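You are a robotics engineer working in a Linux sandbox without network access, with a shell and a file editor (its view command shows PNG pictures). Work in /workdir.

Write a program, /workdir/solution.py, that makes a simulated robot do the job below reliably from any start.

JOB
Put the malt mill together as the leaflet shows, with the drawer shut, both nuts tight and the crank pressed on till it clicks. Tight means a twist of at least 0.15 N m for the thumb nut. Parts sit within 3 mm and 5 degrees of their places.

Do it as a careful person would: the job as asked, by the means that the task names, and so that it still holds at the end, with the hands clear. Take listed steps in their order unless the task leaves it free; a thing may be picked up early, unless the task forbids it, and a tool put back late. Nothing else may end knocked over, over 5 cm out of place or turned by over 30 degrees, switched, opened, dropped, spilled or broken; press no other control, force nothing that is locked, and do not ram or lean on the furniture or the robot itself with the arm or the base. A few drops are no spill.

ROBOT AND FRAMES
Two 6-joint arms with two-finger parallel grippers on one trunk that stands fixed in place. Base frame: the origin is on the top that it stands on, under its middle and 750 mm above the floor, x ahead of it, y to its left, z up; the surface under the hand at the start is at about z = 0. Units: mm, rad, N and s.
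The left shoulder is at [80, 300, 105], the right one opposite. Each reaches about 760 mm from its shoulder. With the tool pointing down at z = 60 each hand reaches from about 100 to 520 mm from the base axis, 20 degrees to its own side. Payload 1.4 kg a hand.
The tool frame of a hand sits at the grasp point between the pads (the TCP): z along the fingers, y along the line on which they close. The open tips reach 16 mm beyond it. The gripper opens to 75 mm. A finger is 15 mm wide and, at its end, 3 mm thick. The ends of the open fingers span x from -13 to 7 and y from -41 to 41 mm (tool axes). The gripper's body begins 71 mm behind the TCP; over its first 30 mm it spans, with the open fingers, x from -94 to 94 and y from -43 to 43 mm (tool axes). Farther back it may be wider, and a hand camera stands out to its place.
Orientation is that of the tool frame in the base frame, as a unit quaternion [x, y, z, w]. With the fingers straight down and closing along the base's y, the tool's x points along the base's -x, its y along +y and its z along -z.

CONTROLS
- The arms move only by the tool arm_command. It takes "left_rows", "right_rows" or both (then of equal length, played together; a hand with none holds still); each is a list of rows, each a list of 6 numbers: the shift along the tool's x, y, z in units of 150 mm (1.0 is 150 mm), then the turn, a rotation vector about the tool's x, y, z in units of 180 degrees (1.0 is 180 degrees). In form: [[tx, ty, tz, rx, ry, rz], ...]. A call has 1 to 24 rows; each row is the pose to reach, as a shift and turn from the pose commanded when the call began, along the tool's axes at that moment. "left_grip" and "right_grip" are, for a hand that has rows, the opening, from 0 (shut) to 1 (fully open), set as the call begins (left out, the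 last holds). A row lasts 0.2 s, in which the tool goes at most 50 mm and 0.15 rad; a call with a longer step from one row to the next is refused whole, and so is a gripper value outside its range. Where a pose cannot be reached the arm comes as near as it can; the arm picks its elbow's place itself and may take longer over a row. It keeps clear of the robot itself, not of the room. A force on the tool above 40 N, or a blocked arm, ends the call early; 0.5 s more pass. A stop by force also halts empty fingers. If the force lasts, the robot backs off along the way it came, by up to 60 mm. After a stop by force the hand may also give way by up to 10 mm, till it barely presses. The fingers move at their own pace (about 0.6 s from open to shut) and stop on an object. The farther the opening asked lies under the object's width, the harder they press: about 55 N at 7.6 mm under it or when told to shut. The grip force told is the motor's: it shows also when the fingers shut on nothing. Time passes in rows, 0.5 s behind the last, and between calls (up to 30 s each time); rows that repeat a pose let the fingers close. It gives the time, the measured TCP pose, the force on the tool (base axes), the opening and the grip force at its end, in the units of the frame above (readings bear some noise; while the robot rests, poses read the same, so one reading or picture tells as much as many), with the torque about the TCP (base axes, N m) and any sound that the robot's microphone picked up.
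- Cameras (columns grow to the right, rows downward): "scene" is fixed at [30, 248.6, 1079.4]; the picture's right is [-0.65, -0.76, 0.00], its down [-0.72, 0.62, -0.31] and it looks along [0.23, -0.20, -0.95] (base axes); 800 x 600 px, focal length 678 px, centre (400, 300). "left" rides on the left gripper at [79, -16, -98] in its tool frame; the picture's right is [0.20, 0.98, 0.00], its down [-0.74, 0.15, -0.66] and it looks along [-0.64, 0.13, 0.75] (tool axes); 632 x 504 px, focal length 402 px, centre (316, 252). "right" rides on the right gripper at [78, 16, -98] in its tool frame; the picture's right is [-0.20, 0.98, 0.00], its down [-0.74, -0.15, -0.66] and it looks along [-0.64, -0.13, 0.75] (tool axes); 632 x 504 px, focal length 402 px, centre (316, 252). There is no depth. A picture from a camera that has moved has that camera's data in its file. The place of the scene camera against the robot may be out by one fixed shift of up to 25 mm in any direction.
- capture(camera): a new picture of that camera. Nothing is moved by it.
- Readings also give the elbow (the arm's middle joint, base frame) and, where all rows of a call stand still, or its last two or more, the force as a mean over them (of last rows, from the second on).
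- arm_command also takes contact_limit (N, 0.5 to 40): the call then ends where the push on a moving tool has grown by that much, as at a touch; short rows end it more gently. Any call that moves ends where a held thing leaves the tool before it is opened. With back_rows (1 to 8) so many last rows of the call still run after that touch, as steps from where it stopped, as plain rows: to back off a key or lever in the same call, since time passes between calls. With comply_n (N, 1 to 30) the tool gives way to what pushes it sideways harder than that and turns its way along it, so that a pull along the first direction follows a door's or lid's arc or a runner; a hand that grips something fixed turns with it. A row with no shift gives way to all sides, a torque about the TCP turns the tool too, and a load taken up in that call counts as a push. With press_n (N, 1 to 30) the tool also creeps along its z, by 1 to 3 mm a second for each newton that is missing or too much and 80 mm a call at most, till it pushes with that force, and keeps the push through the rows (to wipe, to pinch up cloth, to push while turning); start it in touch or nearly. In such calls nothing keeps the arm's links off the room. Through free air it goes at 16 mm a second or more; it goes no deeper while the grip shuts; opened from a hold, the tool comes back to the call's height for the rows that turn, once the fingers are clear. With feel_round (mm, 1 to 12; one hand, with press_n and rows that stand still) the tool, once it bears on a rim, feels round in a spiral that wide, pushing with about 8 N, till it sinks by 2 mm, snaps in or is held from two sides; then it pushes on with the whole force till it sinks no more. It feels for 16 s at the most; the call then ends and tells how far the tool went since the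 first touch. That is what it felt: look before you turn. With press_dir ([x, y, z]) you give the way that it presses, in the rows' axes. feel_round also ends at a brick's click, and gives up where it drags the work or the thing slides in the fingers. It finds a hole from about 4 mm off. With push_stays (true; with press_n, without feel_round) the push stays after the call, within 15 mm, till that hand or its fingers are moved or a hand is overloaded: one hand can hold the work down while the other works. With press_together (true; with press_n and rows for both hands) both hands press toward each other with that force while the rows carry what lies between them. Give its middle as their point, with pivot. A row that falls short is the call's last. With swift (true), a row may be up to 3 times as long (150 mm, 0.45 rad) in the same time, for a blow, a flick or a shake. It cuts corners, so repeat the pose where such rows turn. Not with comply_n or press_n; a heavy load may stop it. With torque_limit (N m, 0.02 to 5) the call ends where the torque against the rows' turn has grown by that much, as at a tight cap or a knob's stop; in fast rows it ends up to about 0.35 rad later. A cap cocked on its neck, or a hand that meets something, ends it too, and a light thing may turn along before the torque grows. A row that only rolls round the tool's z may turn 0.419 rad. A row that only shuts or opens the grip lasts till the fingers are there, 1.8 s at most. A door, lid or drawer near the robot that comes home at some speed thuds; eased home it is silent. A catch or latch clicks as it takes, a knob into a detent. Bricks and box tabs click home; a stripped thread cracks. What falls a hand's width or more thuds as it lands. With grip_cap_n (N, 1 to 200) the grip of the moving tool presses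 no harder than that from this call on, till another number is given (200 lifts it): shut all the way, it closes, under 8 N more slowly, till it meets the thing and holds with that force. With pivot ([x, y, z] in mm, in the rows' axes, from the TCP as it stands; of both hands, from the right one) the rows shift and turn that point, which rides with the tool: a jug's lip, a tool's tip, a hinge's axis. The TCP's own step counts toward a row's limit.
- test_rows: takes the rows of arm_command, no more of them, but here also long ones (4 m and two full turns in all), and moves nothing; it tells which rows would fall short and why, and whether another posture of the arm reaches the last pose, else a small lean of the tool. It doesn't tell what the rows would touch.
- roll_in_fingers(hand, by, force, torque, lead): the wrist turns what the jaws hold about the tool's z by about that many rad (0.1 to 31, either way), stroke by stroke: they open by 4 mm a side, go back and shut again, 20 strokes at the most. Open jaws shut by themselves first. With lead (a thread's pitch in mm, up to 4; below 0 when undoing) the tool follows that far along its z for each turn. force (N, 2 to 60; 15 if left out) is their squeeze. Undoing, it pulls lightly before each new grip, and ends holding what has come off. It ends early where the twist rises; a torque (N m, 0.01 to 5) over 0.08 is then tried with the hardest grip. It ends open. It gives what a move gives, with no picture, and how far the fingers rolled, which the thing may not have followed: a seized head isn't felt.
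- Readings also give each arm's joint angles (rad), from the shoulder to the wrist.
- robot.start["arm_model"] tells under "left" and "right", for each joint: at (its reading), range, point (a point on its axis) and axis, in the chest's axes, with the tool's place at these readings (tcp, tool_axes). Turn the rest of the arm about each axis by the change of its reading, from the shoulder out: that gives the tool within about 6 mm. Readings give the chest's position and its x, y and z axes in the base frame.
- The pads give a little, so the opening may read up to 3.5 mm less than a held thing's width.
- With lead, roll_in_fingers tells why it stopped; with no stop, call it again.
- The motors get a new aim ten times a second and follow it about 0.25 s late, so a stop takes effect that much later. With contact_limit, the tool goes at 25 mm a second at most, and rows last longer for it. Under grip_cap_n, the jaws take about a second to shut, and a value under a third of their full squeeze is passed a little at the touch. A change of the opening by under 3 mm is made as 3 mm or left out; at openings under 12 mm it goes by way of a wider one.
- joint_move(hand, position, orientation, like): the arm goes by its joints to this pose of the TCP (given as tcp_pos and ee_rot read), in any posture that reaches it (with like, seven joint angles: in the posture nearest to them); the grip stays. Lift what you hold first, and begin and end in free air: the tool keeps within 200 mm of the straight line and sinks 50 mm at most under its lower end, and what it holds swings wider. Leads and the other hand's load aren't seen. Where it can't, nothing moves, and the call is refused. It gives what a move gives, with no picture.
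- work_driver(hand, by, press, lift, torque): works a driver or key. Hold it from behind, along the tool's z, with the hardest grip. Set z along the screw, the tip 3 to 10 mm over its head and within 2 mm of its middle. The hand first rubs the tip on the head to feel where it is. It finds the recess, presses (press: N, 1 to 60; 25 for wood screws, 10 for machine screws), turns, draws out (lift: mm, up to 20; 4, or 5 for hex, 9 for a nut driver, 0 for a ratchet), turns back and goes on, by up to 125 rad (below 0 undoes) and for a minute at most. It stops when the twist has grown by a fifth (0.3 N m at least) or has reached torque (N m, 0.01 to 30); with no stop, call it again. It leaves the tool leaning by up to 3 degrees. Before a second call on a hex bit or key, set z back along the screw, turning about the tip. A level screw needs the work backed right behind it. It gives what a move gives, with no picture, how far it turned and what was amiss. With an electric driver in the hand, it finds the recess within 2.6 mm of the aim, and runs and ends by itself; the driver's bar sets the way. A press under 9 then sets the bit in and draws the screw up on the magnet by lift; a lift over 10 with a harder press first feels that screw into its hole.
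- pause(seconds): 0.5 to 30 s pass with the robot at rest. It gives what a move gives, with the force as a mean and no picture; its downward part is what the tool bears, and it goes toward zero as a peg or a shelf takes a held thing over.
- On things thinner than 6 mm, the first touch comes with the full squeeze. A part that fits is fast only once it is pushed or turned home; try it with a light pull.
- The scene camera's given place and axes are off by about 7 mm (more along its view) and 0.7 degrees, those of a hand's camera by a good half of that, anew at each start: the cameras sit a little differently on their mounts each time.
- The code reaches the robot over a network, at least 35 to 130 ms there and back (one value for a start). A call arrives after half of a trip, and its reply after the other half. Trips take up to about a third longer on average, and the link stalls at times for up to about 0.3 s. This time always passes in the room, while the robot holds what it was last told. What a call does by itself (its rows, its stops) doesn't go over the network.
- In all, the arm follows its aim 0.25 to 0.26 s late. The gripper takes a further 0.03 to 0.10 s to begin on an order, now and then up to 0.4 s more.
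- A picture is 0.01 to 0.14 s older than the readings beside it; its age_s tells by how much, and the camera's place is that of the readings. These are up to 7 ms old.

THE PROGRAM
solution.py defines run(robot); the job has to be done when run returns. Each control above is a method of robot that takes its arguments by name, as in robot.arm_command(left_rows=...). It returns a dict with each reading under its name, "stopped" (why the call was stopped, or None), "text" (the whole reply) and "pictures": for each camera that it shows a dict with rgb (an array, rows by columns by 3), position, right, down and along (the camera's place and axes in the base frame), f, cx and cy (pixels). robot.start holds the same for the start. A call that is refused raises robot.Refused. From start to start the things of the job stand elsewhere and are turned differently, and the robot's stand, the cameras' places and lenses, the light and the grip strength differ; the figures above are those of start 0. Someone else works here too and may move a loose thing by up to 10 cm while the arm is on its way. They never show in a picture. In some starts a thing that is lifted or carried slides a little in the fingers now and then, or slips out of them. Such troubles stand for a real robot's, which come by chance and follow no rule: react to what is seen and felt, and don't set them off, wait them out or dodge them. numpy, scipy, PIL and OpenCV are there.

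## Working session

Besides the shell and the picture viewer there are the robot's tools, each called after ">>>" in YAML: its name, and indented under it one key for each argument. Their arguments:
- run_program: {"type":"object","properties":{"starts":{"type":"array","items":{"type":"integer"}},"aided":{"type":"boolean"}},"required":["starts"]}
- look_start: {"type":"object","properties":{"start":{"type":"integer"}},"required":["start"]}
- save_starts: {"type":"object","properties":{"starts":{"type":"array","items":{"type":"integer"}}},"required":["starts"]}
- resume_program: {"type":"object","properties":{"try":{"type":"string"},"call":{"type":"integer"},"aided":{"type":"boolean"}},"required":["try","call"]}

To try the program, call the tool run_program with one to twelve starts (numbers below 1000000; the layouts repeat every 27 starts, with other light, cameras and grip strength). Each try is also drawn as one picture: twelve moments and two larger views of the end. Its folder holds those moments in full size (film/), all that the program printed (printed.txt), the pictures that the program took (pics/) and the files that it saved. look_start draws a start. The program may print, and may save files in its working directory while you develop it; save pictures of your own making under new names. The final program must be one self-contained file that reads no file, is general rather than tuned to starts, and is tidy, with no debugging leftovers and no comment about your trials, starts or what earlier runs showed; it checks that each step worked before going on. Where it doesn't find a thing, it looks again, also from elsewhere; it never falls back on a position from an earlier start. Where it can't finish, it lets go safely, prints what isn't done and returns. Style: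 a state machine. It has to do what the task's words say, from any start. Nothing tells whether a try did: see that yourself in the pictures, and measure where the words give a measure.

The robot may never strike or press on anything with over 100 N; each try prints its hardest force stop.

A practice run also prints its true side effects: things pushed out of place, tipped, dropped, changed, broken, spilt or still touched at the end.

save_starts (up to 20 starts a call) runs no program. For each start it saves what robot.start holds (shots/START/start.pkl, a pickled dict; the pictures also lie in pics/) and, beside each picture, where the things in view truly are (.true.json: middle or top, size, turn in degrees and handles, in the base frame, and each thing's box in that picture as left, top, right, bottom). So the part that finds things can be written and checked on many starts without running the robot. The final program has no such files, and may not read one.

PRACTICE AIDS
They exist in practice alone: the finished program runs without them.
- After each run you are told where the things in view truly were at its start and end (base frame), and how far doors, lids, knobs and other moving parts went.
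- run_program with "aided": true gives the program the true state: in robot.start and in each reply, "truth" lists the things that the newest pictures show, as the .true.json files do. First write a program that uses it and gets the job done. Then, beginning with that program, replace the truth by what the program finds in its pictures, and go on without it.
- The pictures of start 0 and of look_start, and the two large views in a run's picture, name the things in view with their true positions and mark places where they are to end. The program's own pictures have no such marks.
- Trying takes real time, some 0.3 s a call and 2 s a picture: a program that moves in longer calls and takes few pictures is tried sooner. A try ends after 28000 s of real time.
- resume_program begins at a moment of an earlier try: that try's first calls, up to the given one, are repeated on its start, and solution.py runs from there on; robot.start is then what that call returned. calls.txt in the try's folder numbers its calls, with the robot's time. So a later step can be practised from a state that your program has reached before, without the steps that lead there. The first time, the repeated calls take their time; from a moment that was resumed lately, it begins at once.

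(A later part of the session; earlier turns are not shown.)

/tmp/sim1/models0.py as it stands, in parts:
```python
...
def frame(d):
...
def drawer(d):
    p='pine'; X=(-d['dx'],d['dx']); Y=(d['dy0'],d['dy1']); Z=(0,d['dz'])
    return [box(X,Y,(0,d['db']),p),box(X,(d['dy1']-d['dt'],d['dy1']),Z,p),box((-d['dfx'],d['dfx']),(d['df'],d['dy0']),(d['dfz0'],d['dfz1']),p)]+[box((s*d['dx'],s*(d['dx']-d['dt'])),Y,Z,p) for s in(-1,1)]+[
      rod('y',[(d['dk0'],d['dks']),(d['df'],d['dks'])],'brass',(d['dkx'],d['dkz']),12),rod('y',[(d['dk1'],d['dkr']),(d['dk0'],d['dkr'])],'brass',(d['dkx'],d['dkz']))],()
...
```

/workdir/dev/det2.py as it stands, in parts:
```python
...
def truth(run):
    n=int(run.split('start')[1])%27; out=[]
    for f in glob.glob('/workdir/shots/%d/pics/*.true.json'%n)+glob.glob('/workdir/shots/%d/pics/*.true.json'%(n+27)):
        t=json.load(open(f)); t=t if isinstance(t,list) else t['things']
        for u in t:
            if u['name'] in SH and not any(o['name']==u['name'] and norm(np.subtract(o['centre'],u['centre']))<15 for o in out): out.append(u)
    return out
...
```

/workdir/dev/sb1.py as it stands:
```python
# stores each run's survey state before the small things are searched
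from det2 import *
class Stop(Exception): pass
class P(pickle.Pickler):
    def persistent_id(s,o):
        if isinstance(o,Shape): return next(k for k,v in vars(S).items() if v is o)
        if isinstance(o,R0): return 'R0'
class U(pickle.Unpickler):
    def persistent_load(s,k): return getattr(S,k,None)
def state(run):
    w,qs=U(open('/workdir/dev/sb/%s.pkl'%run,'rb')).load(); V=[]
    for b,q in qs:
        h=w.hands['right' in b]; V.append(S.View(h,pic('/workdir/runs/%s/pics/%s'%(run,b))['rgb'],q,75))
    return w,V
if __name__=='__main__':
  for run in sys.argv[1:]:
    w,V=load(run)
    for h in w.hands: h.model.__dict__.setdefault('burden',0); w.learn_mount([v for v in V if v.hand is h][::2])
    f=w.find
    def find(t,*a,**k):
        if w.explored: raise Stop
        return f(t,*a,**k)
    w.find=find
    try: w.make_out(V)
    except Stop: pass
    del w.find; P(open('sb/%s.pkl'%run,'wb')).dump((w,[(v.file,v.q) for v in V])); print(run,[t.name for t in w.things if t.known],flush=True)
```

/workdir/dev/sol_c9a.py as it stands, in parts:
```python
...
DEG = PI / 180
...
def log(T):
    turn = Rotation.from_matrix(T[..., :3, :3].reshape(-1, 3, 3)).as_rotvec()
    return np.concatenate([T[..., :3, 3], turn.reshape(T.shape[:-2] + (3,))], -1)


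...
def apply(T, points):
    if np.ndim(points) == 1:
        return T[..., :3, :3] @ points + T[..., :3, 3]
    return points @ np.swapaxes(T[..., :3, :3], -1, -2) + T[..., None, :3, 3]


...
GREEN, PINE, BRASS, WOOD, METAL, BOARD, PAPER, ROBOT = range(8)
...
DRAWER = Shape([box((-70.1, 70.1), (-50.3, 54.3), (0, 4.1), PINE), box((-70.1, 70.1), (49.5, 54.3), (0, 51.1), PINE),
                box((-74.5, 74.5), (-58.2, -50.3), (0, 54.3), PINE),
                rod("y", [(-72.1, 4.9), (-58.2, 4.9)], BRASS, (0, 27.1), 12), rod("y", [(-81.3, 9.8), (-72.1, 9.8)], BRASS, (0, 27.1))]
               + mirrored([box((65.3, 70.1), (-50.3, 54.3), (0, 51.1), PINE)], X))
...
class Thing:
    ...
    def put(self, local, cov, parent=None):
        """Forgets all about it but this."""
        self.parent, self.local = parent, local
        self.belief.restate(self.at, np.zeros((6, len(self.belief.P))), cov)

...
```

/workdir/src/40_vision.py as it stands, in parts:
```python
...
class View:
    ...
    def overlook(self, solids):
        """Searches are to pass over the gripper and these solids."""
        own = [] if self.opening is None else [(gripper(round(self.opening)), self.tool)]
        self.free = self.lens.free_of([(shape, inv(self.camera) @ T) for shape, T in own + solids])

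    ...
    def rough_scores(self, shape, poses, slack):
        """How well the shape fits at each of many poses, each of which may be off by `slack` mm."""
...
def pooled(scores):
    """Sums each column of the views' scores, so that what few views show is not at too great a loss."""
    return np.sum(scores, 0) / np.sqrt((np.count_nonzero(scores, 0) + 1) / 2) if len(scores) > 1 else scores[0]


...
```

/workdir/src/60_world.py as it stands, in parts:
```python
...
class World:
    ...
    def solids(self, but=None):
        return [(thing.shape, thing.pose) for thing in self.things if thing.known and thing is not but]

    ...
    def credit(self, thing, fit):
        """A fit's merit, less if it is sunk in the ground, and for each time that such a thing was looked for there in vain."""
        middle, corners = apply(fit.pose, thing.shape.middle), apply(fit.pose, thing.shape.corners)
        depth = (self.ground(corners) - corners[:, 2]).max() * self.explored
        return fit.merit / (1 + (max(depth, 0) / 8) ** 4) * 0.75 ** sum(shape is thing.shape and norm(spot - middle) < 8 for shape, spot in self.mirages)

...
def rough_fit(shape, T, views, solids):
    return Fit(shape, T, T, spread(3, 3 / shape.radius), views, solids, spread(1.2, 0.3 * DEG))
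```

```bash
cd /workdir; cat src/70_grasps.py
```

```text
# --------------------------------------------------------------------------------------- grasps

class Pinch:
    """One way to take a shape: at any of the points, closing along any of the axes on `width` mm.

    The fingers open by `spare` mm a side to come and by 2 mm a side to go.
    """

    def __init__(self, shape, points, axes, width, cost=0.0, spare=8, depths=(3, 8)):
        self.shape, self.points, self.axes, self.depths = shape, points, axes, depths
        self.width, self.cost = width, cost
        self.wide, self.loose, self.shut = width + 2 * spare, max(width + 4, 12), width - 2

    def tools(self):
        """The tool's poses in the shape's axes at which only the pads touch it."""
        tools = []
        for point, axis, sign in itertools.product(self.points, self.axes, (1, -1)):
            first = unit(np.cross(axis, Y if abs(axis[2]) > 0.9 else Z))
            turned = from_axes(np.cross(sign * axis, first), sign * axis, first, point) @ about(Y, np.arange(0, 360, 7.5) * DEG)
            tools += [turned @ back(depth) for depth in self.depths]
        tools = np.concatenate(tools)
        for opening, distance, need in ((self.width + 1.5, 0, 0.2), (self.loose, 12, 1), (self.wide, 0, 2), (self.wide, 25, 2)):
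            for side in SIDES.values():
                balls = hand_balls(side, round(opening))
                centres = apply(tools @ back(distance), balls[:, :3])
                tools = tools[least_gap(centres + 1000 * Z, balls[:, 3], [(self.shape, pose(1000 * Z))]) > need]
        return tools


class Poke:
    """One way to push a shape: with the tips of the shut fingers on the point, along `way`."""
    wide = loose = shut = 0
    STAND_OFF = 6

    def __init__(self, shape, point, way):
        fingers = SIGHTS[SIGHTS @ way > 0.2]
        first = unit(np.cross(fingers, (1, 2, 3)))
        tools = (from_axes(first, np.cross(fingers, first), fingers, point)[:, None] @ about(Z, np.arange(12) * PI / 6)).reshape(-1, 4, 4)
        tips = apply(tools, hand_balls(1, 0)[:12, :3]) - point - 16 * tools[:, None, :3, 2]
        first_tip = tips[np.arange(len(tips)), (tips @ way).argmax(1)]
        tools = pose(-0.5 * first_tip - (0.5 * first_tip @ way + self.STAND_OFF)[:, None] * way) @ tools @ back(16)
        balls = hand_balls(1, 0)
        room = least_gap(apply(tools, balls[:, :3]) + 1000 * Z, balls[:, 3], [(shape, pose(1000 * Z))])
        self.tools = tools[room > self.STAND_OFF - 0.5]
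        self.cost = 2 * (1 - self.tools[:, :3, 2] @ way)


POKES = {DRAWER: [Poke(DRAWER, np.array([0, -81.3, 27.1]), Y)], FRAME: [Poke(FRAME, np.array([-64, -12, 104]), X)],
         CAP: [Poke(CAP, np.array([0, y, 12.1]), -Z) for y in (-12, 12)]}
PINCHES = {
    FRAME: [Pinch(FRAME, [(x, y, 68) for x in range(-24, 25, 6) for y in (-45.5, 45.5)], [Y], 30, 0.5, spare=6, depths=[7]),
            Pinch(FRAME, [(x, y, 90) for x in (-53.2, 53.2) for y in (-12, 0, 12)], [X], 21.7, spare=7, depths=[8])],
    DRAWER: [Pinch(DRAWER, [(x, -54.2, 44) for x in (-15, 0, 15)], [Y], 7.9, depths=[3]),
             Pinch(DRAWER, [(x, y, 41) for x in (-67.7, 67.7) for y in (-35, -20)], [X], 4.8, 0.3, depths=[3])],
    **{shape: [Pinch(shape, [(x, 0, 0)], apply(about(X, np.arange(-2, 3) * PI / 12), Y), 31.8, abs(x) / 30, spare=6, depths=(7, 11))
               for x in (-14, 0, 14)]
       for shape in (SHORT_ROLLER, DRIVE_ROLLER)},
    CAP: [Pinch(CAP, [(0, y, 6) for y in (-12, 12)], [X], 22, depths=(8, 11, 13)),
          Pinch(CAP, [(0, y, 6) for y in (-30, 30)], [X], 22, 0.5, depths=(8, 11, 13)),
          Pinch(CAP, [(0, y, 6) for y in (-34, 34)], [Z], 12.1, 1.0, spare=6, depths=(6, 10)),
          Pinch(CAP, [(0, 0, -11)], [Y], 43, 1.0, spare=6, depths=(9, 12))],
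    NUT: [Pinch(NUT, [(0, 0, 2.4)], apply(about(Z, np.arange(12) * PI / 12), X), 21, depths=(8, 11)),
          Pinch(NUT, [(0, 0, 0)], [Z], 15, 0.5, spare=6, depths=[11])],
    CRANK: [Pinch(CRANK, [(16.3, 0, -24)], [X], 6.6, spare=5, depths=(7, 10)),
            Pinch(CRANK, [(16.3, 0, -40)], [X], 6.6, 0.5, spare=5, depths=(7, 10)),
            Pinch(CRANK, [(42, 0, -73.2)], [Z], 22, 1.5)],
    HOPPER: [Pinch(HOPPER, [(x, y, 134) for x in (-58.3, 58.3) for y in (-15, 0, 15)], [X], 3.3, depths=[7]),
             Pinch(HOPPER, [(x, y, 134) for x in (-15, 0, 15) for y in (-58.3, 58.3)], [Y], 3.3, depths=[7])],
    LID: [Pinch(LID, [(0, 0, 25.3)], apply(about(Z, np.arange(12) * PI / 12), X), 22.8, depths=(5, 9))],
}


class Seat:
    """Where a thing is to go: any of the `poses` on `base` (None for the table), at their costs.

    It comes in straight from the shift `way`, and may be let go short of home by any of `shorts` mm.
    `detours` are further poses, in its own axes at home, through which the hand must be able to take it;
    `lean` is the most that the tool may lean there.
    """

    def __init__(self, base, poses, way, shorts=(0,), costs=0, detours=(), lean=PI):
        self.base, self.poses, self.shorts, self.lean = base, np.reshape(poses, (-1, 4, 4)), np.array(shorts, float), lean
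        self.length, self.out = norm(np.array(way, float)), unit(np.array(way, float))
        self.costs, self.detours = np.broadcast_to(costs, len(self.poses)), np.reshape(detours, (-1, 4, 4))

    @property
    def way_in(self):
        return -(self.base.pose[:3, :3] @ self.out if self.base else self.out)

    def along(self, homes, distances):
        """The thing's poses on the table when it is that far from home."""
        poses = pose(np.multiply.outer(distances, self.out)) @ homes
        return self.base.pose @ poses if self.base else poses


Move = collections.namedtuple("Move", "cost hand pinch grasp home short")
NO_MOVE = Move(np.inf, *[None] * 5)
APPROACH, LIFT, RETREAT = 50, 35, 30
REGRASP_COST, NO_WAY = 3, 50


def cheapest(moves):
    return min(moves, key=lambda move: move.cost, default=NO_MOVE)


def strain(hand, tools):
    """A cost for each row of tool poses, from their lean and the joints' room, and the postures."""
    q = hand.model.solve(tools)
    room = joint_room(q).min(-1)
    lean = np.arccos(np.clip(-tools[..., 0, 2, 2], -1, 1))
    reach = np.maximum(norm(tools[..., 0, :2, 3] - LINK_ENDS[0, :2] * (1, hand.side)) - 350, 0)
    return np.where(room > JOINT_SPARE, 0.6 * lean ** 2 + reach / 300 + 0.06 / np.maximum(room, JOINT_SPARE), np.inf), q


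def crowding(hand, q, opening, ignore, need):
    """A cost for each row of postures, from how near the hand comes to other things."""
    room = hand.clearance(q.reshape(-1, 6), opening, [*ignore, hand.other]).reshape(q.shape[:-1]).min(-1)
    return np.where(room > need, 2 / np.clip(room, 0.8, 8), np.inf)


def approach_path(tools):
    return np.stack([tools, tools @ back(15), tools @ back(APPROACH), pose(LIFT * Z) @ tools], -3)


def pick_costs(hand, thing, pinch, tools, need=1.2):
    """What it costs to take the thing with the tool at each of these poses."""
    costs, q = strain(hand, approach_path(tools))
    for postures, opening in ((q[:, :3], pinch.wide), (q[:, :1], pinch.shut)):
        rows = np.isfinite(costs)
        if rows.any():
            costs[rows] += crowding(hand, postures[rows], opening, [thing], need) / 2
    return costs


def placings(hand, thing, pinch, grasps, costs, seat, slack=0.0, need=0.8):
    """For each grasp, which costs `costs` to begin with, the cheapest Move that ends at the seat.

    Moves that would cost `slack` more than the best one are passed over.
    """
    homes, shorts = (a.ravel() for a in np.meshgrid(np.arange(len(seat.poses)), seat.shorts))
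    distances = shorts[:, None] + np.outer(seat.length - shorts, [0, 0.25, 0.6, 1])
    path = np.concatenate([seat.along(seat.poses[homes, None], distances), seat.along(seat.poses[homes, None], 0) @ seat.detours], 1)
    fixed = seat.costs[homes] + 4 * (shorts - shorts.min()) / seat.length
    if seat.base:
        points = apply(path, thing.shape.skin[::3]).reshape(len(path), -1, 3)
        fixed[least_gap(points, np.zeros(points.shape[1]), hand.world.obstacles([thing, *hand.world.mill])) < 0] = np.inf
    tools = path @ grasps[:, None, None]
    more, q = strain(hand, np.concatenate([tools, tools[:, :, :1] @ back(RETREAT)], 2))
    least = np.where(-tools[:, :, 0, 2, 2] >= np.cos(seat.lean), costs[:, None] + more + fixed, np.inf)
    order = np.argsort(least, axis=None)[:min(np.isfinite(least).sum(), 2400)]
    total = np.full(least.shape, np.inf)
    for k in range(0, len(order), 80):
        g, t = np.unravel_index(order[k:k + 80], least.shape)
        if least[g[0], t[0]] + 0.5 > total.min() + slack:
            break
        total[g, t] = least[g, t] + (crowding(hand, q[g, t], pinch.loose, [thing], need) + crowding(hand, q[g, t, :1], pinch.shut, [thing], need)) / 2
    return [Move(row[t], hand, pinch, grasp, seat.poses[homes[t]], shorts[t]) for row, t, grasp in zip(total, total.argmin(1), grasps)]


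def plan(hands, thing, seat, ways=PINCHES):
    """The cheapest way to take the thing to the seat in one grasp; its cost is inf if there is none."""
    best = NO_MOVE
    for pinch, hand in itertools.product(ways[thing.shape], hands):
        costs = pick_costs(hand, thing, pinch, thing.pose @ pinch.tools) + pinch.cost
        rows = costs < best.cost - 0.5
        if rows.any():
            best = cheapest([best, *placings(hand, thing, pinch, pinch.tools[rows], costs[rows], seat)])
    return best


def plan_held(hand, seat):
    """The cheapest way to the seat for what the hand holds."""
    return placings(hand, hand.load, hand.pinch, inv(hand.load.local)[None], np.zeros(1), seat, need=-0.7)[0]


def stopovers(hands, thing, rests, seat):
    """A seat of poses at which to put the thing down, each costed by the rest of the way from there, in one or two more grasps.

    `rests` has a row of poses for each side that the thing can lie on.
    """
    # A nut may be let go tipped, which lets the hand turn it farther over; it then drops flat.
    tips = np.array([0, -1, 1] if thing.shape is NUT else [0])
    rests = rests @ about(Y, 18 * DEG * tips)[:, None, None]
    lowest = apply(rests, thing.shape.corners)[..., 2].min(-1)
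    rests[..., 2, 3] += lowest[0] - lowest
    taking, placing = [], []
    for pinch, hand in itertools.product(PINCHES[thing.shape], hands):
        balls = hand_balls(hand.side, round(pinch.wide))
        tools = pinch.tools if thing.shape is not NUT else pinch.tools[np.abs(pinch.tools[:, 1:3, 1]).max(1) > 0.999]
        costs = np.full((*rests.shape[:3], len(tools)), np.inf)
        for k in np.ndindex(rests.shape[:2]):
            room = least_gap(apply(pose(-lowest[0, k[1], 0] * Z) @ rests[k][0] @ tools, balls[:, :3]), balls[:, 3], [])
            costs[k][:, room > 1.5] = strain(hand, approach_path(rests[k][:, None] @ tools[room > 1.5]))[0] + 2 / np.minimum(room[room > 1.5], 8)
        rows = np.isfinite(costs).any((0, 1, 2))
        if rows.any():
            taking.append(costs[..., rows].reshape(len(tips), -1, rows.sum()) + pinch.cost)
            placing += [move.cost for move in placings(hand, thing, pinch, tools[rows], np.zeros(rows.sum()), seat, slack=2)]
    taking = np.concatenate(taking, 2)
    direct = (taking[0] + placing).min(1)
    onward = np.minimum(direct, (taking[0] + (taking + direct[:, None]).min((0, 1))).min(1) + REGRASP_COST)
    return Seat(None, rests, 25 * Z, costs=np.add.outer(0.5 * np.abs(tips), np.minimum(onward, NO_WAY) + REGRASP_COST).ravel())


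Handover = collections.namedtuple("Handover", "cost giving taking place")
NO_HANDOVER = Handover(np.inf, NO_MOVE, NO_MOVE, None)
MEETING_LOW, MEETING_HIGH = (200, -120, 200), (420, 120, 380)
HANDS_APART = 30


def handover(thing, holds, seat):
    """The cheapest way to pass the thing in mid-air from one of the `holds`, Moves of one hand, to the other hand and so to the seat."""
    def few(moves):
        moves = sorted((move for move in moves if np.isfinite(move.cost)), key=lambda move: move.cost)
        return moves[:40] + moves[40:240:5]

    def hands_at(moves):
        balls = np.array([hand_balls(move.hand.side, round(move.pinch.wide)) for move in moves])
        balls = balls[:, (balls[0, :, 3] > 0) | (np.arange(balls.shape[1]) % 3 == 0)]
        return apply(np.array([move.grasp for move in moves]), balls[..., :3]), balls[0, :, 3]

    holds, best = few(holds), NO_HANDOVER
    takes = holds and few(move for pinch in PINCHES[thing.shape]
                          for move in placings(holds[0].hand.other, thing, pinch, pinch.tools, np.full(len(pinch.tools), pinch.cost), seat, 3))
    if not takes:
        return best
    (centres, radii), theirs = hands_at(holds), hands_at(takes)
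    apart = np.array([ball_gap(own[None], radii, *theirs) for own in centres])
    costs = np.add.outer([move.cost for move in holds], [move.cost for move in takes]) + REGRASP_COST
    costs += np.where(apart > HANDS_APART, 10 / np.maximum(apart - HANDS_APART + 5, 5), np.inf)
    places = pose(RANDOM.uniform(MEETING_LOW, MEETING_HIGH, (3000, 3)), Rotation.from_quat(RANDOM.normal(size=(3000, 4))).as_rotvec())
    for k in np.argsort(costs, axis=None)[:20]:
        pair = holds[k // len(takes)], takes[k % len(takes)]
        if costs.flat[k] + 0.5 > best.cost:
            break
        postures = [move.hand.model.solve(places[:, None] @ move.grasp @ back(np.array([0, APPROACH]))) for move in pair]
        room = np.minimum(*(joint_room(q).min(1) for q in postures))
        rows = np.argsort(-room)[:min((room > 0.1).sum(), 20)]
        if len(rows):
            free = np.minimum(*(move.hand.clearance(q[rows, 0], move.pinch.wide, [thing, move.hand.other]) for move, q in zip(pair, postures)))
            arms = [move.hand.balls(q[rows, 0], move.pinch.wide) for move, q in zip(pair, postures)]
            more = np.where((free > 2 * FREE) & (ball_gap(*arms[0], *arms[1]) > HANDS_APART - 6), 0.1 / room[rows], np.inf)
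            best = cheapest([best, Handover(costs.flat[k] + more.min(), *pair, places[rows[more.argmin()]])])
    return best


def plan_handover(hand, thing, seat):
    """The Move with which this hand best picks the thing up for the other to take it on, costed to the seat."""
    best = handover(thing, [Move(cost + pinch.cost, hand, pinch, grasp, None, 0) for pinch in PINCHES[thing.shape]
                            for cost, grasp in zip(pick_costs(hand, thing, pinch, thing.pose @ pinch.tools), pinch.tools)], seat)
    return best.giving._replace(cost=best.cost)
```

```bash
cd /workdir/dev; cat sb2.py; cat ../src/20_shapes.py
```

```text
# search benchmark: sb2.py PART(0/1) names [python to exec]
from sb1 import *
runs=sorted(f[3:-4] for f in glob.glob('sb/*.pkl'))[int(sys.argv[1])::2]; names=sys.argv[2].split(',')
if len(sys.argv)>3: exec(sys.argv[3],vars(S))
for run in runs:
    w,V=state(run); w.explored=True; TR=truth(run); off=[u['centre'] for u in TR if 'frame' in u['name']][0]-w.frame.middle; off[2]=0; out=run+' '; t0=time.time()
    def found(w,t,fits):
        global out
        U=[u['centre'] for u in TR if SH[u['name']] is t.shape or t.shape is SHORT_ROLLER and 'drive' in u['name']]
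        d=[min([norm(apply(f.pose,t.shape.middle)+off-u) for u in U] or [0])<(25 if t.shape.spin is X else 14) for f in fits]; c=[w.credit(t,f) for f in fits]
        good=max([x for x,ok in zip(c,d) if ok],default=0); bad=max([(x,k) for k,(x,ok) in enumerate(zip(c,d)) if not ok],default=(0,None))
        out+='%s%s %.2f/%.2f%s; '%('' if good>max(bad[0],.35) else '**',t.name[:2]+t.name[-1],good,bad[0],apply(fits[bad[1]].pose,t.shape.middle).round() if bad[0]>min(.3,good) else '')
    S.dev_found=found
    for t in (w.drawer,w.lid,w.hopper,*w.rollers,w.crank,*w.caps,*w.nuts):
        if any(n in t.name for n in names):
            if not (t in w.rollers and t.known): t.put(None,0); t.last_pose=None; w.find(t,V)
    print(out,'%.0fs'%(time.time()-t0),flush=True)


# --------------------------------------------------------------------------------- solid models

GREEN, PINE, BRASS, WOOD, METAL, BOARD, PAPER, ROBOT = range(8)
SIGHTS = apply(about(Z, np.arange(300) * PI * (3 - 5 ** 0.5)) @ about(Y, np.arccos(np.linspace(-0.997, 0.997, 300))), Z)


def box(x, y, z, material):
    return np.array(list(itertools.product(x, y, z)), float), material, False


def rod(axis, profile, material, at=(0, 0), sides=16):
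    """A turned solid along `axis`; the profile lists (place along the axis, radius)."""
    angles = (np.arange(sides) + 0.5) * 2 * PI / sides
    grow = 2 / (1 + np.cos(PI / sides))
    points = np.array([(at[0] + grow * r * np.cos(a), at[1] + grow * r * np.sin(a), h)
                       for h, r in profile for a in angles])
    return points[:, {"x": [2, 0, 1], "y": [0, 2, 1], "z": [0, 1, 2]}[axis]], material, True


def hull(points, material):
    return np.array(points, float), material, False


def mirrored(solids, axis):
    return solids + [(points * (1 - 2 * axis), *rest) for points, *rest in solids]


class Shape:
    """A union of convex solids, sampled along its edges and over its faces.

    holes: (centre, normal, radius) of bore mouths, which count as edges only.
    spin: the axis round which it looks the same.  twins: the turns that leave it as it is.
    ups: those of its axes that may point up when it lies loose.
    """

    def __init__(self, solids, holes=(), spin=None, twins=(np.eye(4),), ups=(Z,), step=2.0):
        self.spin, self.twins, self.ups, self.step = spin, np.array(twins), ups, step
        self.moves = np.eye(6) if spin is None else np.diag(np.r_[1, 1, 1, 1 - spin])
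        self.pieces = [points for points, _, _ in solids]
        self.corners = np.vstack(self.pieces)
        self.low, self.high = self.corners.min(0), self.corners.max(0)
        self.middle = (self.low + self.high) / 2
        self.radius = norm(self.corners - self.middle).max()
        self.marks = self.middle + 0.7 * self.radius * np.array([X, -X, Y, Z] if spin is None else [spin, -spin])
        faces = [self._faces(points) for points, _, _ in solids]
        self.planes = np.vstack(faces).astype(np.float32)
        self.first_plane = np.cumsum([0] + [len(f) for f in faces[:-1]])
        self.materials = np.array([material for _, material, _ in solids])
        self._sample_edges(solids, faces, holes)
        self._sample_faces(solids)

    @staticmethod
    def _faces(points):
        planes = ConvexHull(points).equations
        same = np.abs(planes[:, None] - planes) @ [1, 1, 1, 0.01] < 1e-4
        return planes[~np.tril(same, -1).any(1)]

    def _sample_edges(self, solids, faces, holes):
        rows = []
        for (points, _, smooth), planes in zip(solids, faces):
            touch = np.abs(points @ planes[:, :3].T + planes[:, 3]) < 1e-3
            for i, j in zip(*np.nonzero(np.triu(touch.T.astype(int) @ touch >= 2, 1))):
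                ends, normals = points[touch[:, i] & touch[:, j]], planes[[i, j], :3]
                along = ends @ np.cross(*normals)
                a, b = ends[along.argmin()], ends[along.argmax()]
                count = max(1, round(norm(b - a) / self.step))
                soft = normals[0] @ normals[1] > (0.8 if smooth else 0.95)
                rows += [np.r_[a + (b - a) * (k + 0.5) / count, unit(b - a), normals.ravel(), soft, norm(b - a) / count]
                         for k in range(count)]
        rows = np.array(rows)
        # An edge that is buried, or flush with a neighbour of the same stuff, cannot be seen.
        angles = (np.arange(12) + 0.5)[:, None, None] * PI / 6
        ring = rows[:, :3] + 0.25 * (np.cos(angles) * rows[:, 6:9] + np.sin(angles) * np.cross(rows[:, 3:6], rows[:, 6:9]))
        heights = self.heights(ring.reshape(-1, 3)).reshape(12, len(rows), -1)
        inside, stuff = heights.min(2) < 0, self.materials[heights.argmin(2)]
        mixed = np.where(inside, stuff, -1).max(0) > np.where(inside, stuff, 99).min(0)
        blunt = (rows[:, 6:9] * rows[:, 9:12]).sum(1) > 0.76
        rows = rows[(inside.sum(0) < 12) & ((inside.sum(0) != 6) | mixed | blunt)]
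        doubles = [j for i, j in cKDTree(rows[:, :3]).query_pairs(0.45 * self.step)
                   if not rows[i, 12] and abs(rows[i, 3:6] @ rows[j, 3:6]) > 0.999
                   and norm(np.cross(rows[i, :3] - rows[j, :3], rows[i, 3:6])) < 0.05]
        rows = list(np.delete(rows, doubles, 0))
        for centre, normal, radius in holes:
            for out in apply(about(normal, np.arange(12) * PI / 6), unit(np.cross(normal, (1, 2, 3)))):
                rows.append(np.r_[centre + radius * out, np.cross(normal, out), normal, normal, 0, radius * PI / 6])
        rows = np.array(rows)
        self.edges, self.edge_ways, self.edge_faces = rows[:, :3], rows[:, 3:6], rows[:, 6:12].reshape(-1, 2, 3)
        self.edge_soft, self.edge_lengths = rows[:, 12] > 0, rows[:, 13]

    def _sample_faces(self, solids, count=700):
        hulls = [ConvexHull(points) for points, _, _ in solids]
        triangles = np.vstack([h.points[h.simplices] for h in hulls])
        normals = np.vstack([h.equations[:, :3] for h in hulls])
        stuff = np.concatenate([np.full(len(h.simplices), m) for h, m in zip(hulls, self.materials)])
        areas = norm(np.cross(triangles[:, 1] - triangles[:, 0], triangles[:, 2] - triangles[:, 0]))
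        chosen = RANDOM.choice(len(areas), count, p=areas / areas.sum())
        points = (RANDOM.dirichlet([1, 1, 1], count)[:, :, None] * triangles[chosen]).sum(1)
        bare = self.heights(points + 0.3 * normals[chosen]).min(1) > 0
        self.spots, self.spot_faces, self.spot_materials = points[bare], normals[chosen][bare], stuff[chosen][bare]

    def heights(self, points):
        """How far each point is outside each solid (at least); negative inside."""
        return np.concatenate([np.maximum.reduceat(part @ self.planes[:, :3].T + self.planes[:, 3], self.first_plane, axis=1)
                               for part in np.array_split(points.astype(np.float32), 1 + len(points) // 2000)])

    def hides(self, eye, points, grow=-0.12):
        """Whether the shape, grown by `grow`, stands between the eye and each point."""
        over = (self.planes[:, :3] @ eye + self.planes[:, 3] - grow).astype(np.float32)
        slope = (points - eye).astype(np.float32) @ self.planes[:, :3].T
        with np.errstate(divide="ignore", invalid="ignore"):
            cut = -over / slope
        enter = np.maximum.reduceat(np.where(slope < 0, cut, 0), self.first_plane, axis=1)
        leave = np.minimum.reduceat(np.where(slope >= 0, cut, np.inf), self.first_plane, axis=1)
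        return (enter < np.minimum(leave, 1)).any(1)

    def seen_edges(self, eye):
        facing = ((eye - self.edges)[:, None] * self.edge_faces).sum(2) > 0
        found = np.nonzero(np.where(self.edge_soft, facing[:, 0] != facing[:, 1], facing.any(1)))[0]
        return found[~self.hides(eye, self.edges[found])]

    def seen_spots(self, eye):
        found = np.nonzero((unit(eye - self.spots) * self.spot_faces).sum(1) > 0.15)[0]
        return found[~self.hides(eye, self.spots[found])]

    def sketches(self):
        """For each of the SIGHTS, a few of the edge samples and face spots that are seen from there."""
        edges, spots = [], []
        for sight in SIGHTS:
            eye = self.middle + sight * (250 + self.radius)
            found = self.seen_edges(eye)
            shown = np.cumsum(self.edge_lengths[found] * norm(np.cross(self.edge_ways[found], sight)))
            edges.append(found[np.searchsorted(shown, (np.arange(56) + 0.5) / 56 * shown[-1])])
            found = self.seen_spots(eye)
            shown = np.cumsum(np.maximum(self.spot_faces[found] @ sight, 0.01))
            spots.append(found[np.searchsorted(shown, (np.arange(20) + 0.5) / 20 * shown[-1])])
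        return (*(np.float32(table) for table in (self.edges[edges], self.edge_ways[edges], self.spots[spots])), self.spot_materials[spots])

    def sketch(self, sights):
        nearest = (sights @ SIGHTS.T).argmax(1)
        return [table[nearest] for table in self.sketches]

    def resting(self, up, step):
        """Poses on the table, with the first solid over the origin and `up` up, turned in steps of about `step` mm."""
        lying = levelled(about(Y, 1e-6), up)
        lying = pose(-np.r_[apply(lying, self.pieces[0].mean(0))[:2], apply(lying, self.corners)[:, 2].min()]) @ lying
        span = 2 * PI / (len(self.twins) if abs(up[2]) else 1)
        count = 1 if self.spin is not None and abs(up @ self.spin) else int(span * self.radius / step) + 1
        return about(Z, np.arange(count) * span / count) @ lying

    def skin(self):
        """Points all over the outside, for collision tests."""
        points = np.vstack([self.corners, self.edges, self.spots])
        cells = np.round(points / np.clip(self.radius / 10, 3, 7))
        return points[np.unique(cells, axis=0, return_index=True)[1]]


HALF_TURN = about(Z, [0, PI])
QUARTER_TURNS = about(Z, np.arange(4) * PI / 2)

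# The frame: x along the rollers with the crank at +x, the drawer's mouth at -y, z up from its foot.
SLOT_Y, AXLE_Z, STUD_X, CHEEK_TOP, STUD_TOP, LEDGE_Z = 16.6, 106.6, 53.2, 132.6, 154.0, 86.1
FRAME = Shape(
    [box((-85, 85), (-60, 60), (0, 7.4), WOOD), box((-85, 85), (47, 60), (0, 73.5), WOOD),
     box((-64, -60.2), (-48, 48), (73.5, CHEEK_TOP), GREEN), box((60.2, 64), (0, 48), (73.5, CHEEK_TOP), GREEN)]
    + mirrored([box((71.5, 85), (-60, 60), (0, 73.5), WOOD), box((41.8, 85), (-60, 60), (60.4, 73.5), WOOD),
                box((42.3, 64), (-48, 48), (73.5, 101.9), GREEN), box((42.3, 64), (-11.3, 11.3), (73.5, CHEEK_TOP), GREEN),
                *mirrored([box((42.3, 64), (21.9, 48), (73.5, CHEEK_TOP), GREEN)], Y),
                rod("z", [(CHEEK_TOP, 2.9), (STUD_TOP - 1, 2.9), (STUD_TOP, 2)], METAL, (STUD_X, 0), 12)], X)
    + mirrored([box((-85, 85), (33.8, 60), (60.4, 73.5), WOOD), box((-43, 43), (33.5, 48), (73.5, LEDGE_Z), GREEN),
                box((-43, 43), (42.7, 48), (73.5, 96.4), GREEN)], Y))
ROLLER_BODY = rod("x", [(-41, 14.5), (-39.6, 15.9), (39.6, 15.9), (41, 14.5)], METAL, sides=20)
SHORT_ROLLER = Shape([ROLLER_BODY, rod("x", [(-59, 4.6), (59, 4.6)], METAL, sides=12)], spin=X, twins=HALF_TURN)
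DRIVE_ROLLER = Shape([ROLLER_BODY, rod("x", [(-59, 4.6), (88.2, 4.6)], METAL, sides=12),
                      rod("x", [(88.2, 7.8), (92.3, 7.8)], BRASS, sides=12),
                      rod("x", [(92.3, 3.6), (105, 3.6)], METAL, sides=12)], spin=X)
CAP = Shape([box((-11, 11), (-44, 44), (0, 12.1), GREEN)] + mirrored([box((-5.1, 5.1), (11.8, 21.5), (-19.9, 0), BRASS)], Y),
            holes=[(12.1 * Z, Z, 3.5), (0 * Z, -Z, 3.5)], twins=HALF_TURN, ups=(Z, X, -Z))
NUT = Shape([rod("z", [(-2.7, 10.5), (7.5, 10.5)], BRASS, sides=20), rod("z", [(-7.5, 6.7), (-2.7, 6.7)], BRASS)],
            holes=[(7.5 * Z, Z, 2.9), (-7.5 * Z, -Z, 2.9)], spin=Z, ups=(Z, X, -Z))
CRANK = Shape([rod("x", [(0, 11), (20, 11)], GREEN), box((13, 19.6), (-6.4, 6.4), (-80.7, 0), GREEN),
               rod("x", [(19.6, 6.9), (26.5, 11), (71.1, 11), (78, 6.9)], PINE, (0, -73.2))], holes=[(0 * X, -X, 5)],
              ups=(Y, -Y))
DRAWER = Shape([box((-70.1, 70.1), (-50.3, 54.3), (0, 4.1), PINE), box((-70.1, 70.1), (49.5, 54.3), (0, 51.1), PINE),
                box((-74.5, 74.5), (-58.2, -50.3), (0, 54.3), PINE),
                rod("y", [(-72.1, 4.9), (-58.2, 4.9)], BRASS, (0, 27.1), 12), rod("y", [(-81.3, 9.8), (-72.1, 9.8)], BRASS, (0, 27.1))]
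               + mirrored([box((65.3, 70.1), (-50.3, 54.3), (0, 51.1), PINE)], X))
HOPPER_LEVELS = [(40.9, 40.1, 40.7), (40.9, 40.1, 77), (60, 60, 125), (60, 60, 143)]
HOPPER = Shape(
    mirrored([box((-40.9, 40.9), (36.8, 40.1), (0, 40.7), METAL)]
             + [hull([(s * (x - t), y - t, z) for x, y, z in pair for s in (-1, 1) for t in (0, 3.3)], METAL)
                for pair in itertools.pairwise(HOPPER_LEVELS)], Y)
    + mirrored([hull([(x - t, s * (y - t), z) for x, y, z in pair for s in (-1, 1) for t in (0, 3.3)], METAL)
                for pair in itertools.pairwise(HOPPER_LEVELS)], X), twins=HALF_TURN, step=3)
LID = Shape([box((-63, 63), (-63, 63), (0, 8), PINE), box((-55, 55), (-55, 55), (-6.2, 0), PINE),
             rod("z", [(8, 6.5), (19, 6.5)], WOOD, sides=12), rod("z", [(19, 11.4), (31.6, 11.4)], WOOD)],
            twins=QUARTER_TURNS, step=3)
BOARD_TOP = 8
ROLLER_BOARD = Shape(
    [box((-120, 120), (-150, 150), (0, BOARD_TOP), BOARD)]
    + [box((x - 10.8, x + 10.8), (80, 100), (8, 32.3), PINE) for x in (-75, -20)]
    + [rod("z", [(32.3, 2.7), (40, 2.7)], PINE, (x, 90), 8) for x in (-75, -20)]
    + [rod("z", [(8, 2.1), (14.6, 2.1)], PINE, (-75, y), 8) for y in (-50, -110)]
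    + [box((x + a, x + b), (y - 4.8, y + 4.8), (8, top), PINE) for x in (-8, 57) for y in (-60, -110)
       for a, b, top in ((-22.3, -15.6, 24.3), (15.6, 22.3, 24.3), (-22.3, 22.3, 14))], step=4)
CRADLES = (pose([(-8, -85, 30), (57, -85, 30)])[:, None] @ QUARTER_TURNS[1::2]).reshape(-1, 4, 4)
HOPPER_BOARD = Shape([box((-150, 150), (-150, 150), (0, BOARD_TOP), BOARD)]
                     + [box((x - 4.9, x + 4.9), (45, 125), (8, 17), PINE) for x in (-40.4, -109.8)], step=4)
LEAFLET = Shape([hull([(x, y, z) for x in (-210, 210) for y, z in ((-96, 0), (38, 265), (96, 0))], PAPER)], step=6)
FIXTURES = Shape([rod("z", [(0, 55), (900, 55)], ROBOT)]
                 + mirrored([rod("z", [(0, 45), (130, 45)], ROBOT, (60, 300)), box((20, 100), (195, 405), (0, 22), ROBOT)], Y),
                 step=50)

# A finger's sections in the tool's axes: z, back x, front x, inner and outer y beyond half the opening.
FINGER = np.array([(16, -5, 6, 0.1, 2.7), (2, -17.2, 6.3, 0, 4.9), (-10, -28, 6.3, 0.75, 7), (-28, -44, 6.3, 1.8, 14.1),
                   (-45, -61.5, 6.2, 3, 21.6), (-56, -94, 6.3, 3.6, 25.7), (-72, -94, 6.5, 5, 25.2)])
FULL_OPENING = 75


def finger_solids(opening, sections=FINGER):
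    return mirrored([hull([(x, opening / 2 + y, row[0]) for row in pair for x in row[1:3] for y in row[3:]], ROBOT)
                     for pair in itertools.pairwise(sections)], Y)


def gripper_solids(opening):
    return finger_solids(opening) + [box((-94, 13), (-70, 70), (-90, -62), ROBOT)]


OPEN_FINGERS = Shape(finger_solids(FULL_OPENING, FINGER[:5]))


@functools.cache
def gripper(opening):
    return Shape(gripper_solids(opening), step=20)


@functools.cache
def hand_balls(side, opening):
    """The gripper and its camera as balls (x, y, z, radius) in the tool's axes; the fingers come first."""
    balls = []
    for z in (16, 12, 8, 3, -3, -10, -18, -27, -36, -45, -56, -68):
        back, front, inner, outer = (np.interp(-z, -FINGER[:, 0], FINGER[:, k]) for k in range(1, 5))
        for x in np.linspace(back, front, int((front - back) / (5 if z > 0 else 12)) + 2):
            balls += [(x, s * (opening / 2 + y), z, 0) for s in (-1, 1) for y in (inner, outer)]
    balls += [(x, y, -84, 15) for x in (-82, -56, -30, -4) for y in (-39, -13, 13, 39)]
    balls += [(x, -16 * side, -110, r) for x, r in ((10, 12), (30, 12), (50, 12), (80, 22))]
    return np.array(balls + [(-44, 0, z, 33) for z in (-115, -140, -165)] + [(-78, 0, -105, 22)])


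# The rest of an arm as (link, point on it, radius).
ARM_BALLS = ([(1, (0, 0, z), 42) for z in (60, 110, 160, 210, 264)] + [(2, (-60, 0, z), 38) for z in (45, 95, 145, 195, 245)]
             + [(3, (x, 0, 70), 36) for x in (-35, 0, 35)])
```

```bash
cd /workdir/dev; cat sb1.py; cat > sb3.py <<'EOF'
from sb1 import *
for run in sys.argv[1:]:
    w,V=state(run); w.explored=True; TR=truth(run); off=[u['centre'] for u in TR if 'frame' in u['name']][0]-w.frame.middle; off[2]=0
    u=[u for u in TR if 'drawer' in u['name']][0]; print(run,u['centre'],{k:v for k,v in u.items() if k in('turn','yaw','turn_deg')}, 'known',w.drawer.known and (w.drawer.middle+off, log(w.drawer.pose)[3:]/DEG))
    T0=w.drawer.pose if w.drawer.known else None
    def found(w,t,fits):
        for f in fits[:6]: print('   ',(apply(f.pose,t.shape.middle)+off).round(),(log(f.pose)[3:]/DEG).round(),'q %.2f n %.0f c %.2f'%(f.quality,f.amount,w.credit(t,f)))
    S.dev_found=found
    t=w.drawer
    t.put(None,0); t.last_pose=None; w.find(t,V)
    if T0 is not None:
        for v in V: v.overlook([(o,T) for o,T in w.solids(but=t) if o.materials[0]!=BOARD])
        f=rough_fit(DRAWER,T0,V,w.solids(but=t)); print('   true q %.2f'%f.quality, 'scores', [pooled([v.rough_scores(DRAWER,T0[None],s) for v in V]).round(2) for s in (10,7,5,3,2,1)])
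        if t.last_pose is not None: print('   best scores',[pooled([v.rough_scores(DRAWER,t.last_pose[None],s) for v in V]).round(2) for s in (10,7,5,3,2,1)])
EOF
export OMP_NUM_THREADS=1 OPENBLAS_NUM_THREADS=1; python3 sb3.py 044_start13 047_start18 > sb/a.txt 2>&1 & python3 sb3.py 047_start5 047_start1 > sb/b.txt 2>&1; wait; cat sb/a.txt sb/b.txt
```

```text
# stores each run's survey state before the small things are searched
from det2 import *
class Stop(Exception): pass
class P(pickle.Pickler):
    def persistent_id(s,o):
        if isinstance(o,Shape): return next(k for k,v in vars(S).items() if v is o)
        if isinstance(o,R0): return 'R0'
class U(pickle.Unpickler):
    def persistent_load(s,k): return getattr(S,k,None)
def state(run):
    w,qs=U(open('/workdir/dev/sb/%s.pkl'%run,'rb')).load(); V=[]
    for b,q in qs:
        h=w.hands['right' in b]; V.append(S.View(h,pic('/workdir/runs/%s/pics/%s'%(run,b))['rgb'],q,75))
    return w,V
if __name__=='__main__':
  for run in sys.argv[1:]:
    w,V=load(run)
    for h in w.hands: h.model.__dict__.setdefault('burden',0); w.learn_mount([v for v in V if v.hand is h][::2])
    f=w.find
    def find(t,*a,**k):
        if w.explored: raise Stop
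        return f(t,*a,**k)
    w.find=find
    try: w.make_out(V)
    except Stop: pass
    del w.find; P(open('sb/%s.pkl'%run,'wb')).dump((w,[(v.file,v.q) for v in V])); print(run,[t.name for t in w.things if t.known],flush=True)
044_start13 [252.0, 367.0, 36.0] {'yaw': 63.0} known (array([253.3, 368.2,  29. ]), array([ 0.9, -0.5, 63. ]))
    [254. 369.  29.] [ 1. -1. 63.] q 0.51 n 925 c 0.27
    [232. 380.  29.] [   2.   -6. -119.] q 0.29 n 883 c 0.05
    [244. 361.  40.] [ -1.  -3. -13.] q 0.02 n 737 c 0.02
    [246. 376.  29.] [  4.  -5. 155.] q 0.09 n 578 c 0.01
    [237. 377.  25.] [  -2.   -6. -116.] q 0.19 n 855 c 0.01
    [212. 358.  26.] [   8.   -4. -124.] q 0.03 n 655 c 0.01
   true q 0.54 scores [array([0.7]), array([0.7]), array([0.8]), array([0.8]), array([0.8]), array([0.7])]
   best scores [array([0.7]), array([0.7]), array([0.8]), array([0.8]), array([0.8]), array([0.7])]
047_start18 [253.0, 193.0, 36.0] {'yaw': -173.0} known (array([251. , 192.8,  39.3]), array([  -3.1,    0.4, -173.1]))
    [254. 196.  28.] [   8.    0. -173.] q 0.29 n 832 c 0.23
    [265. 192.  36.] [  1. -10. 105.] q 0.04 n 935 c 0.03
    [260. 195.  28.] [-6. -0. 94.] q 0.10 n 820 c 0.03
    [390. 200.  25.] [  -5.    2. -173.] q 0.20 n 649 c 0.02
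    [259. 171.  26.] [-4. -1.  4.] q 0.12 n 1275 c 0.02
    [255. 169.  28.] [-5.  1.  5.] q 0.17 n 1048 c 0.01
   true q 0.40 scores [array([1.]), array([1.]), array([1.]), array([1.]), array([1.]), array([0.8])]
   best scores [array([1.2]), array([1.2]), array([1.1]), array([1.]), array([1.]), array([0.9])]
047_start5 [250.0, 308.0, 36.0] {'yaw': -88.0} known False
    [249. 307.  33.] [  1.   3. -88.] q 0.46 n 527 c 0.36
    [266. 308.  35.] [ 1.  1. 92.] q 0.35 n 692 c 0.34
    [248. 307.  32.] [-4. -2.  1.] q 0.19 n 534 c 0.15
    [270. 304.  34.] [-3.  2. 88.] q 0.11 n 587 c 0.08
    [247. 319.  25.] [   0.   -0. -179.] q 0.17 n 442 c 0.04
    [230. 311.  35.] [  9.  -5. -95.] q 0.04 n 521 c 0.04
047_start1 [257.0, 231.0, 36.0] {'yaw': 119.0} known (array([255.9, 230.5,  35.6]), array([  0.1,  -0. , 118.9]))
    [256. 231.  36.] [  0.  -0. 119.] q 0.54 n 1123 c 0.54
    [235. 219.  35.] [  2.  -1. -61.] q 0.28 n 1017 c 0.27
    [235. 219.  34.] [  2.  -1. -61.] q 0.27 n 1019 c 0.27
    [258. 230.  36.] [  -0.    2. -151.] q 0.21 n 1084 c 0.20
    [265. 206.  37.] [-2. -1. 29.] q 0.12 n 1020 c 0.12
    [235. 216.  35.] [  -2.    4. -150.] q 0.12 n 1061 c 0.10
   true q 0.54 scores [array([1.]), array([1.1]), array([1.1]), array([1.1]), array([1.1]), array([1.1])]
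   best scores [array([1.]), array([1.1]), array([1.1]), array([1.1]), array([1.1]), array([1.1])]
```

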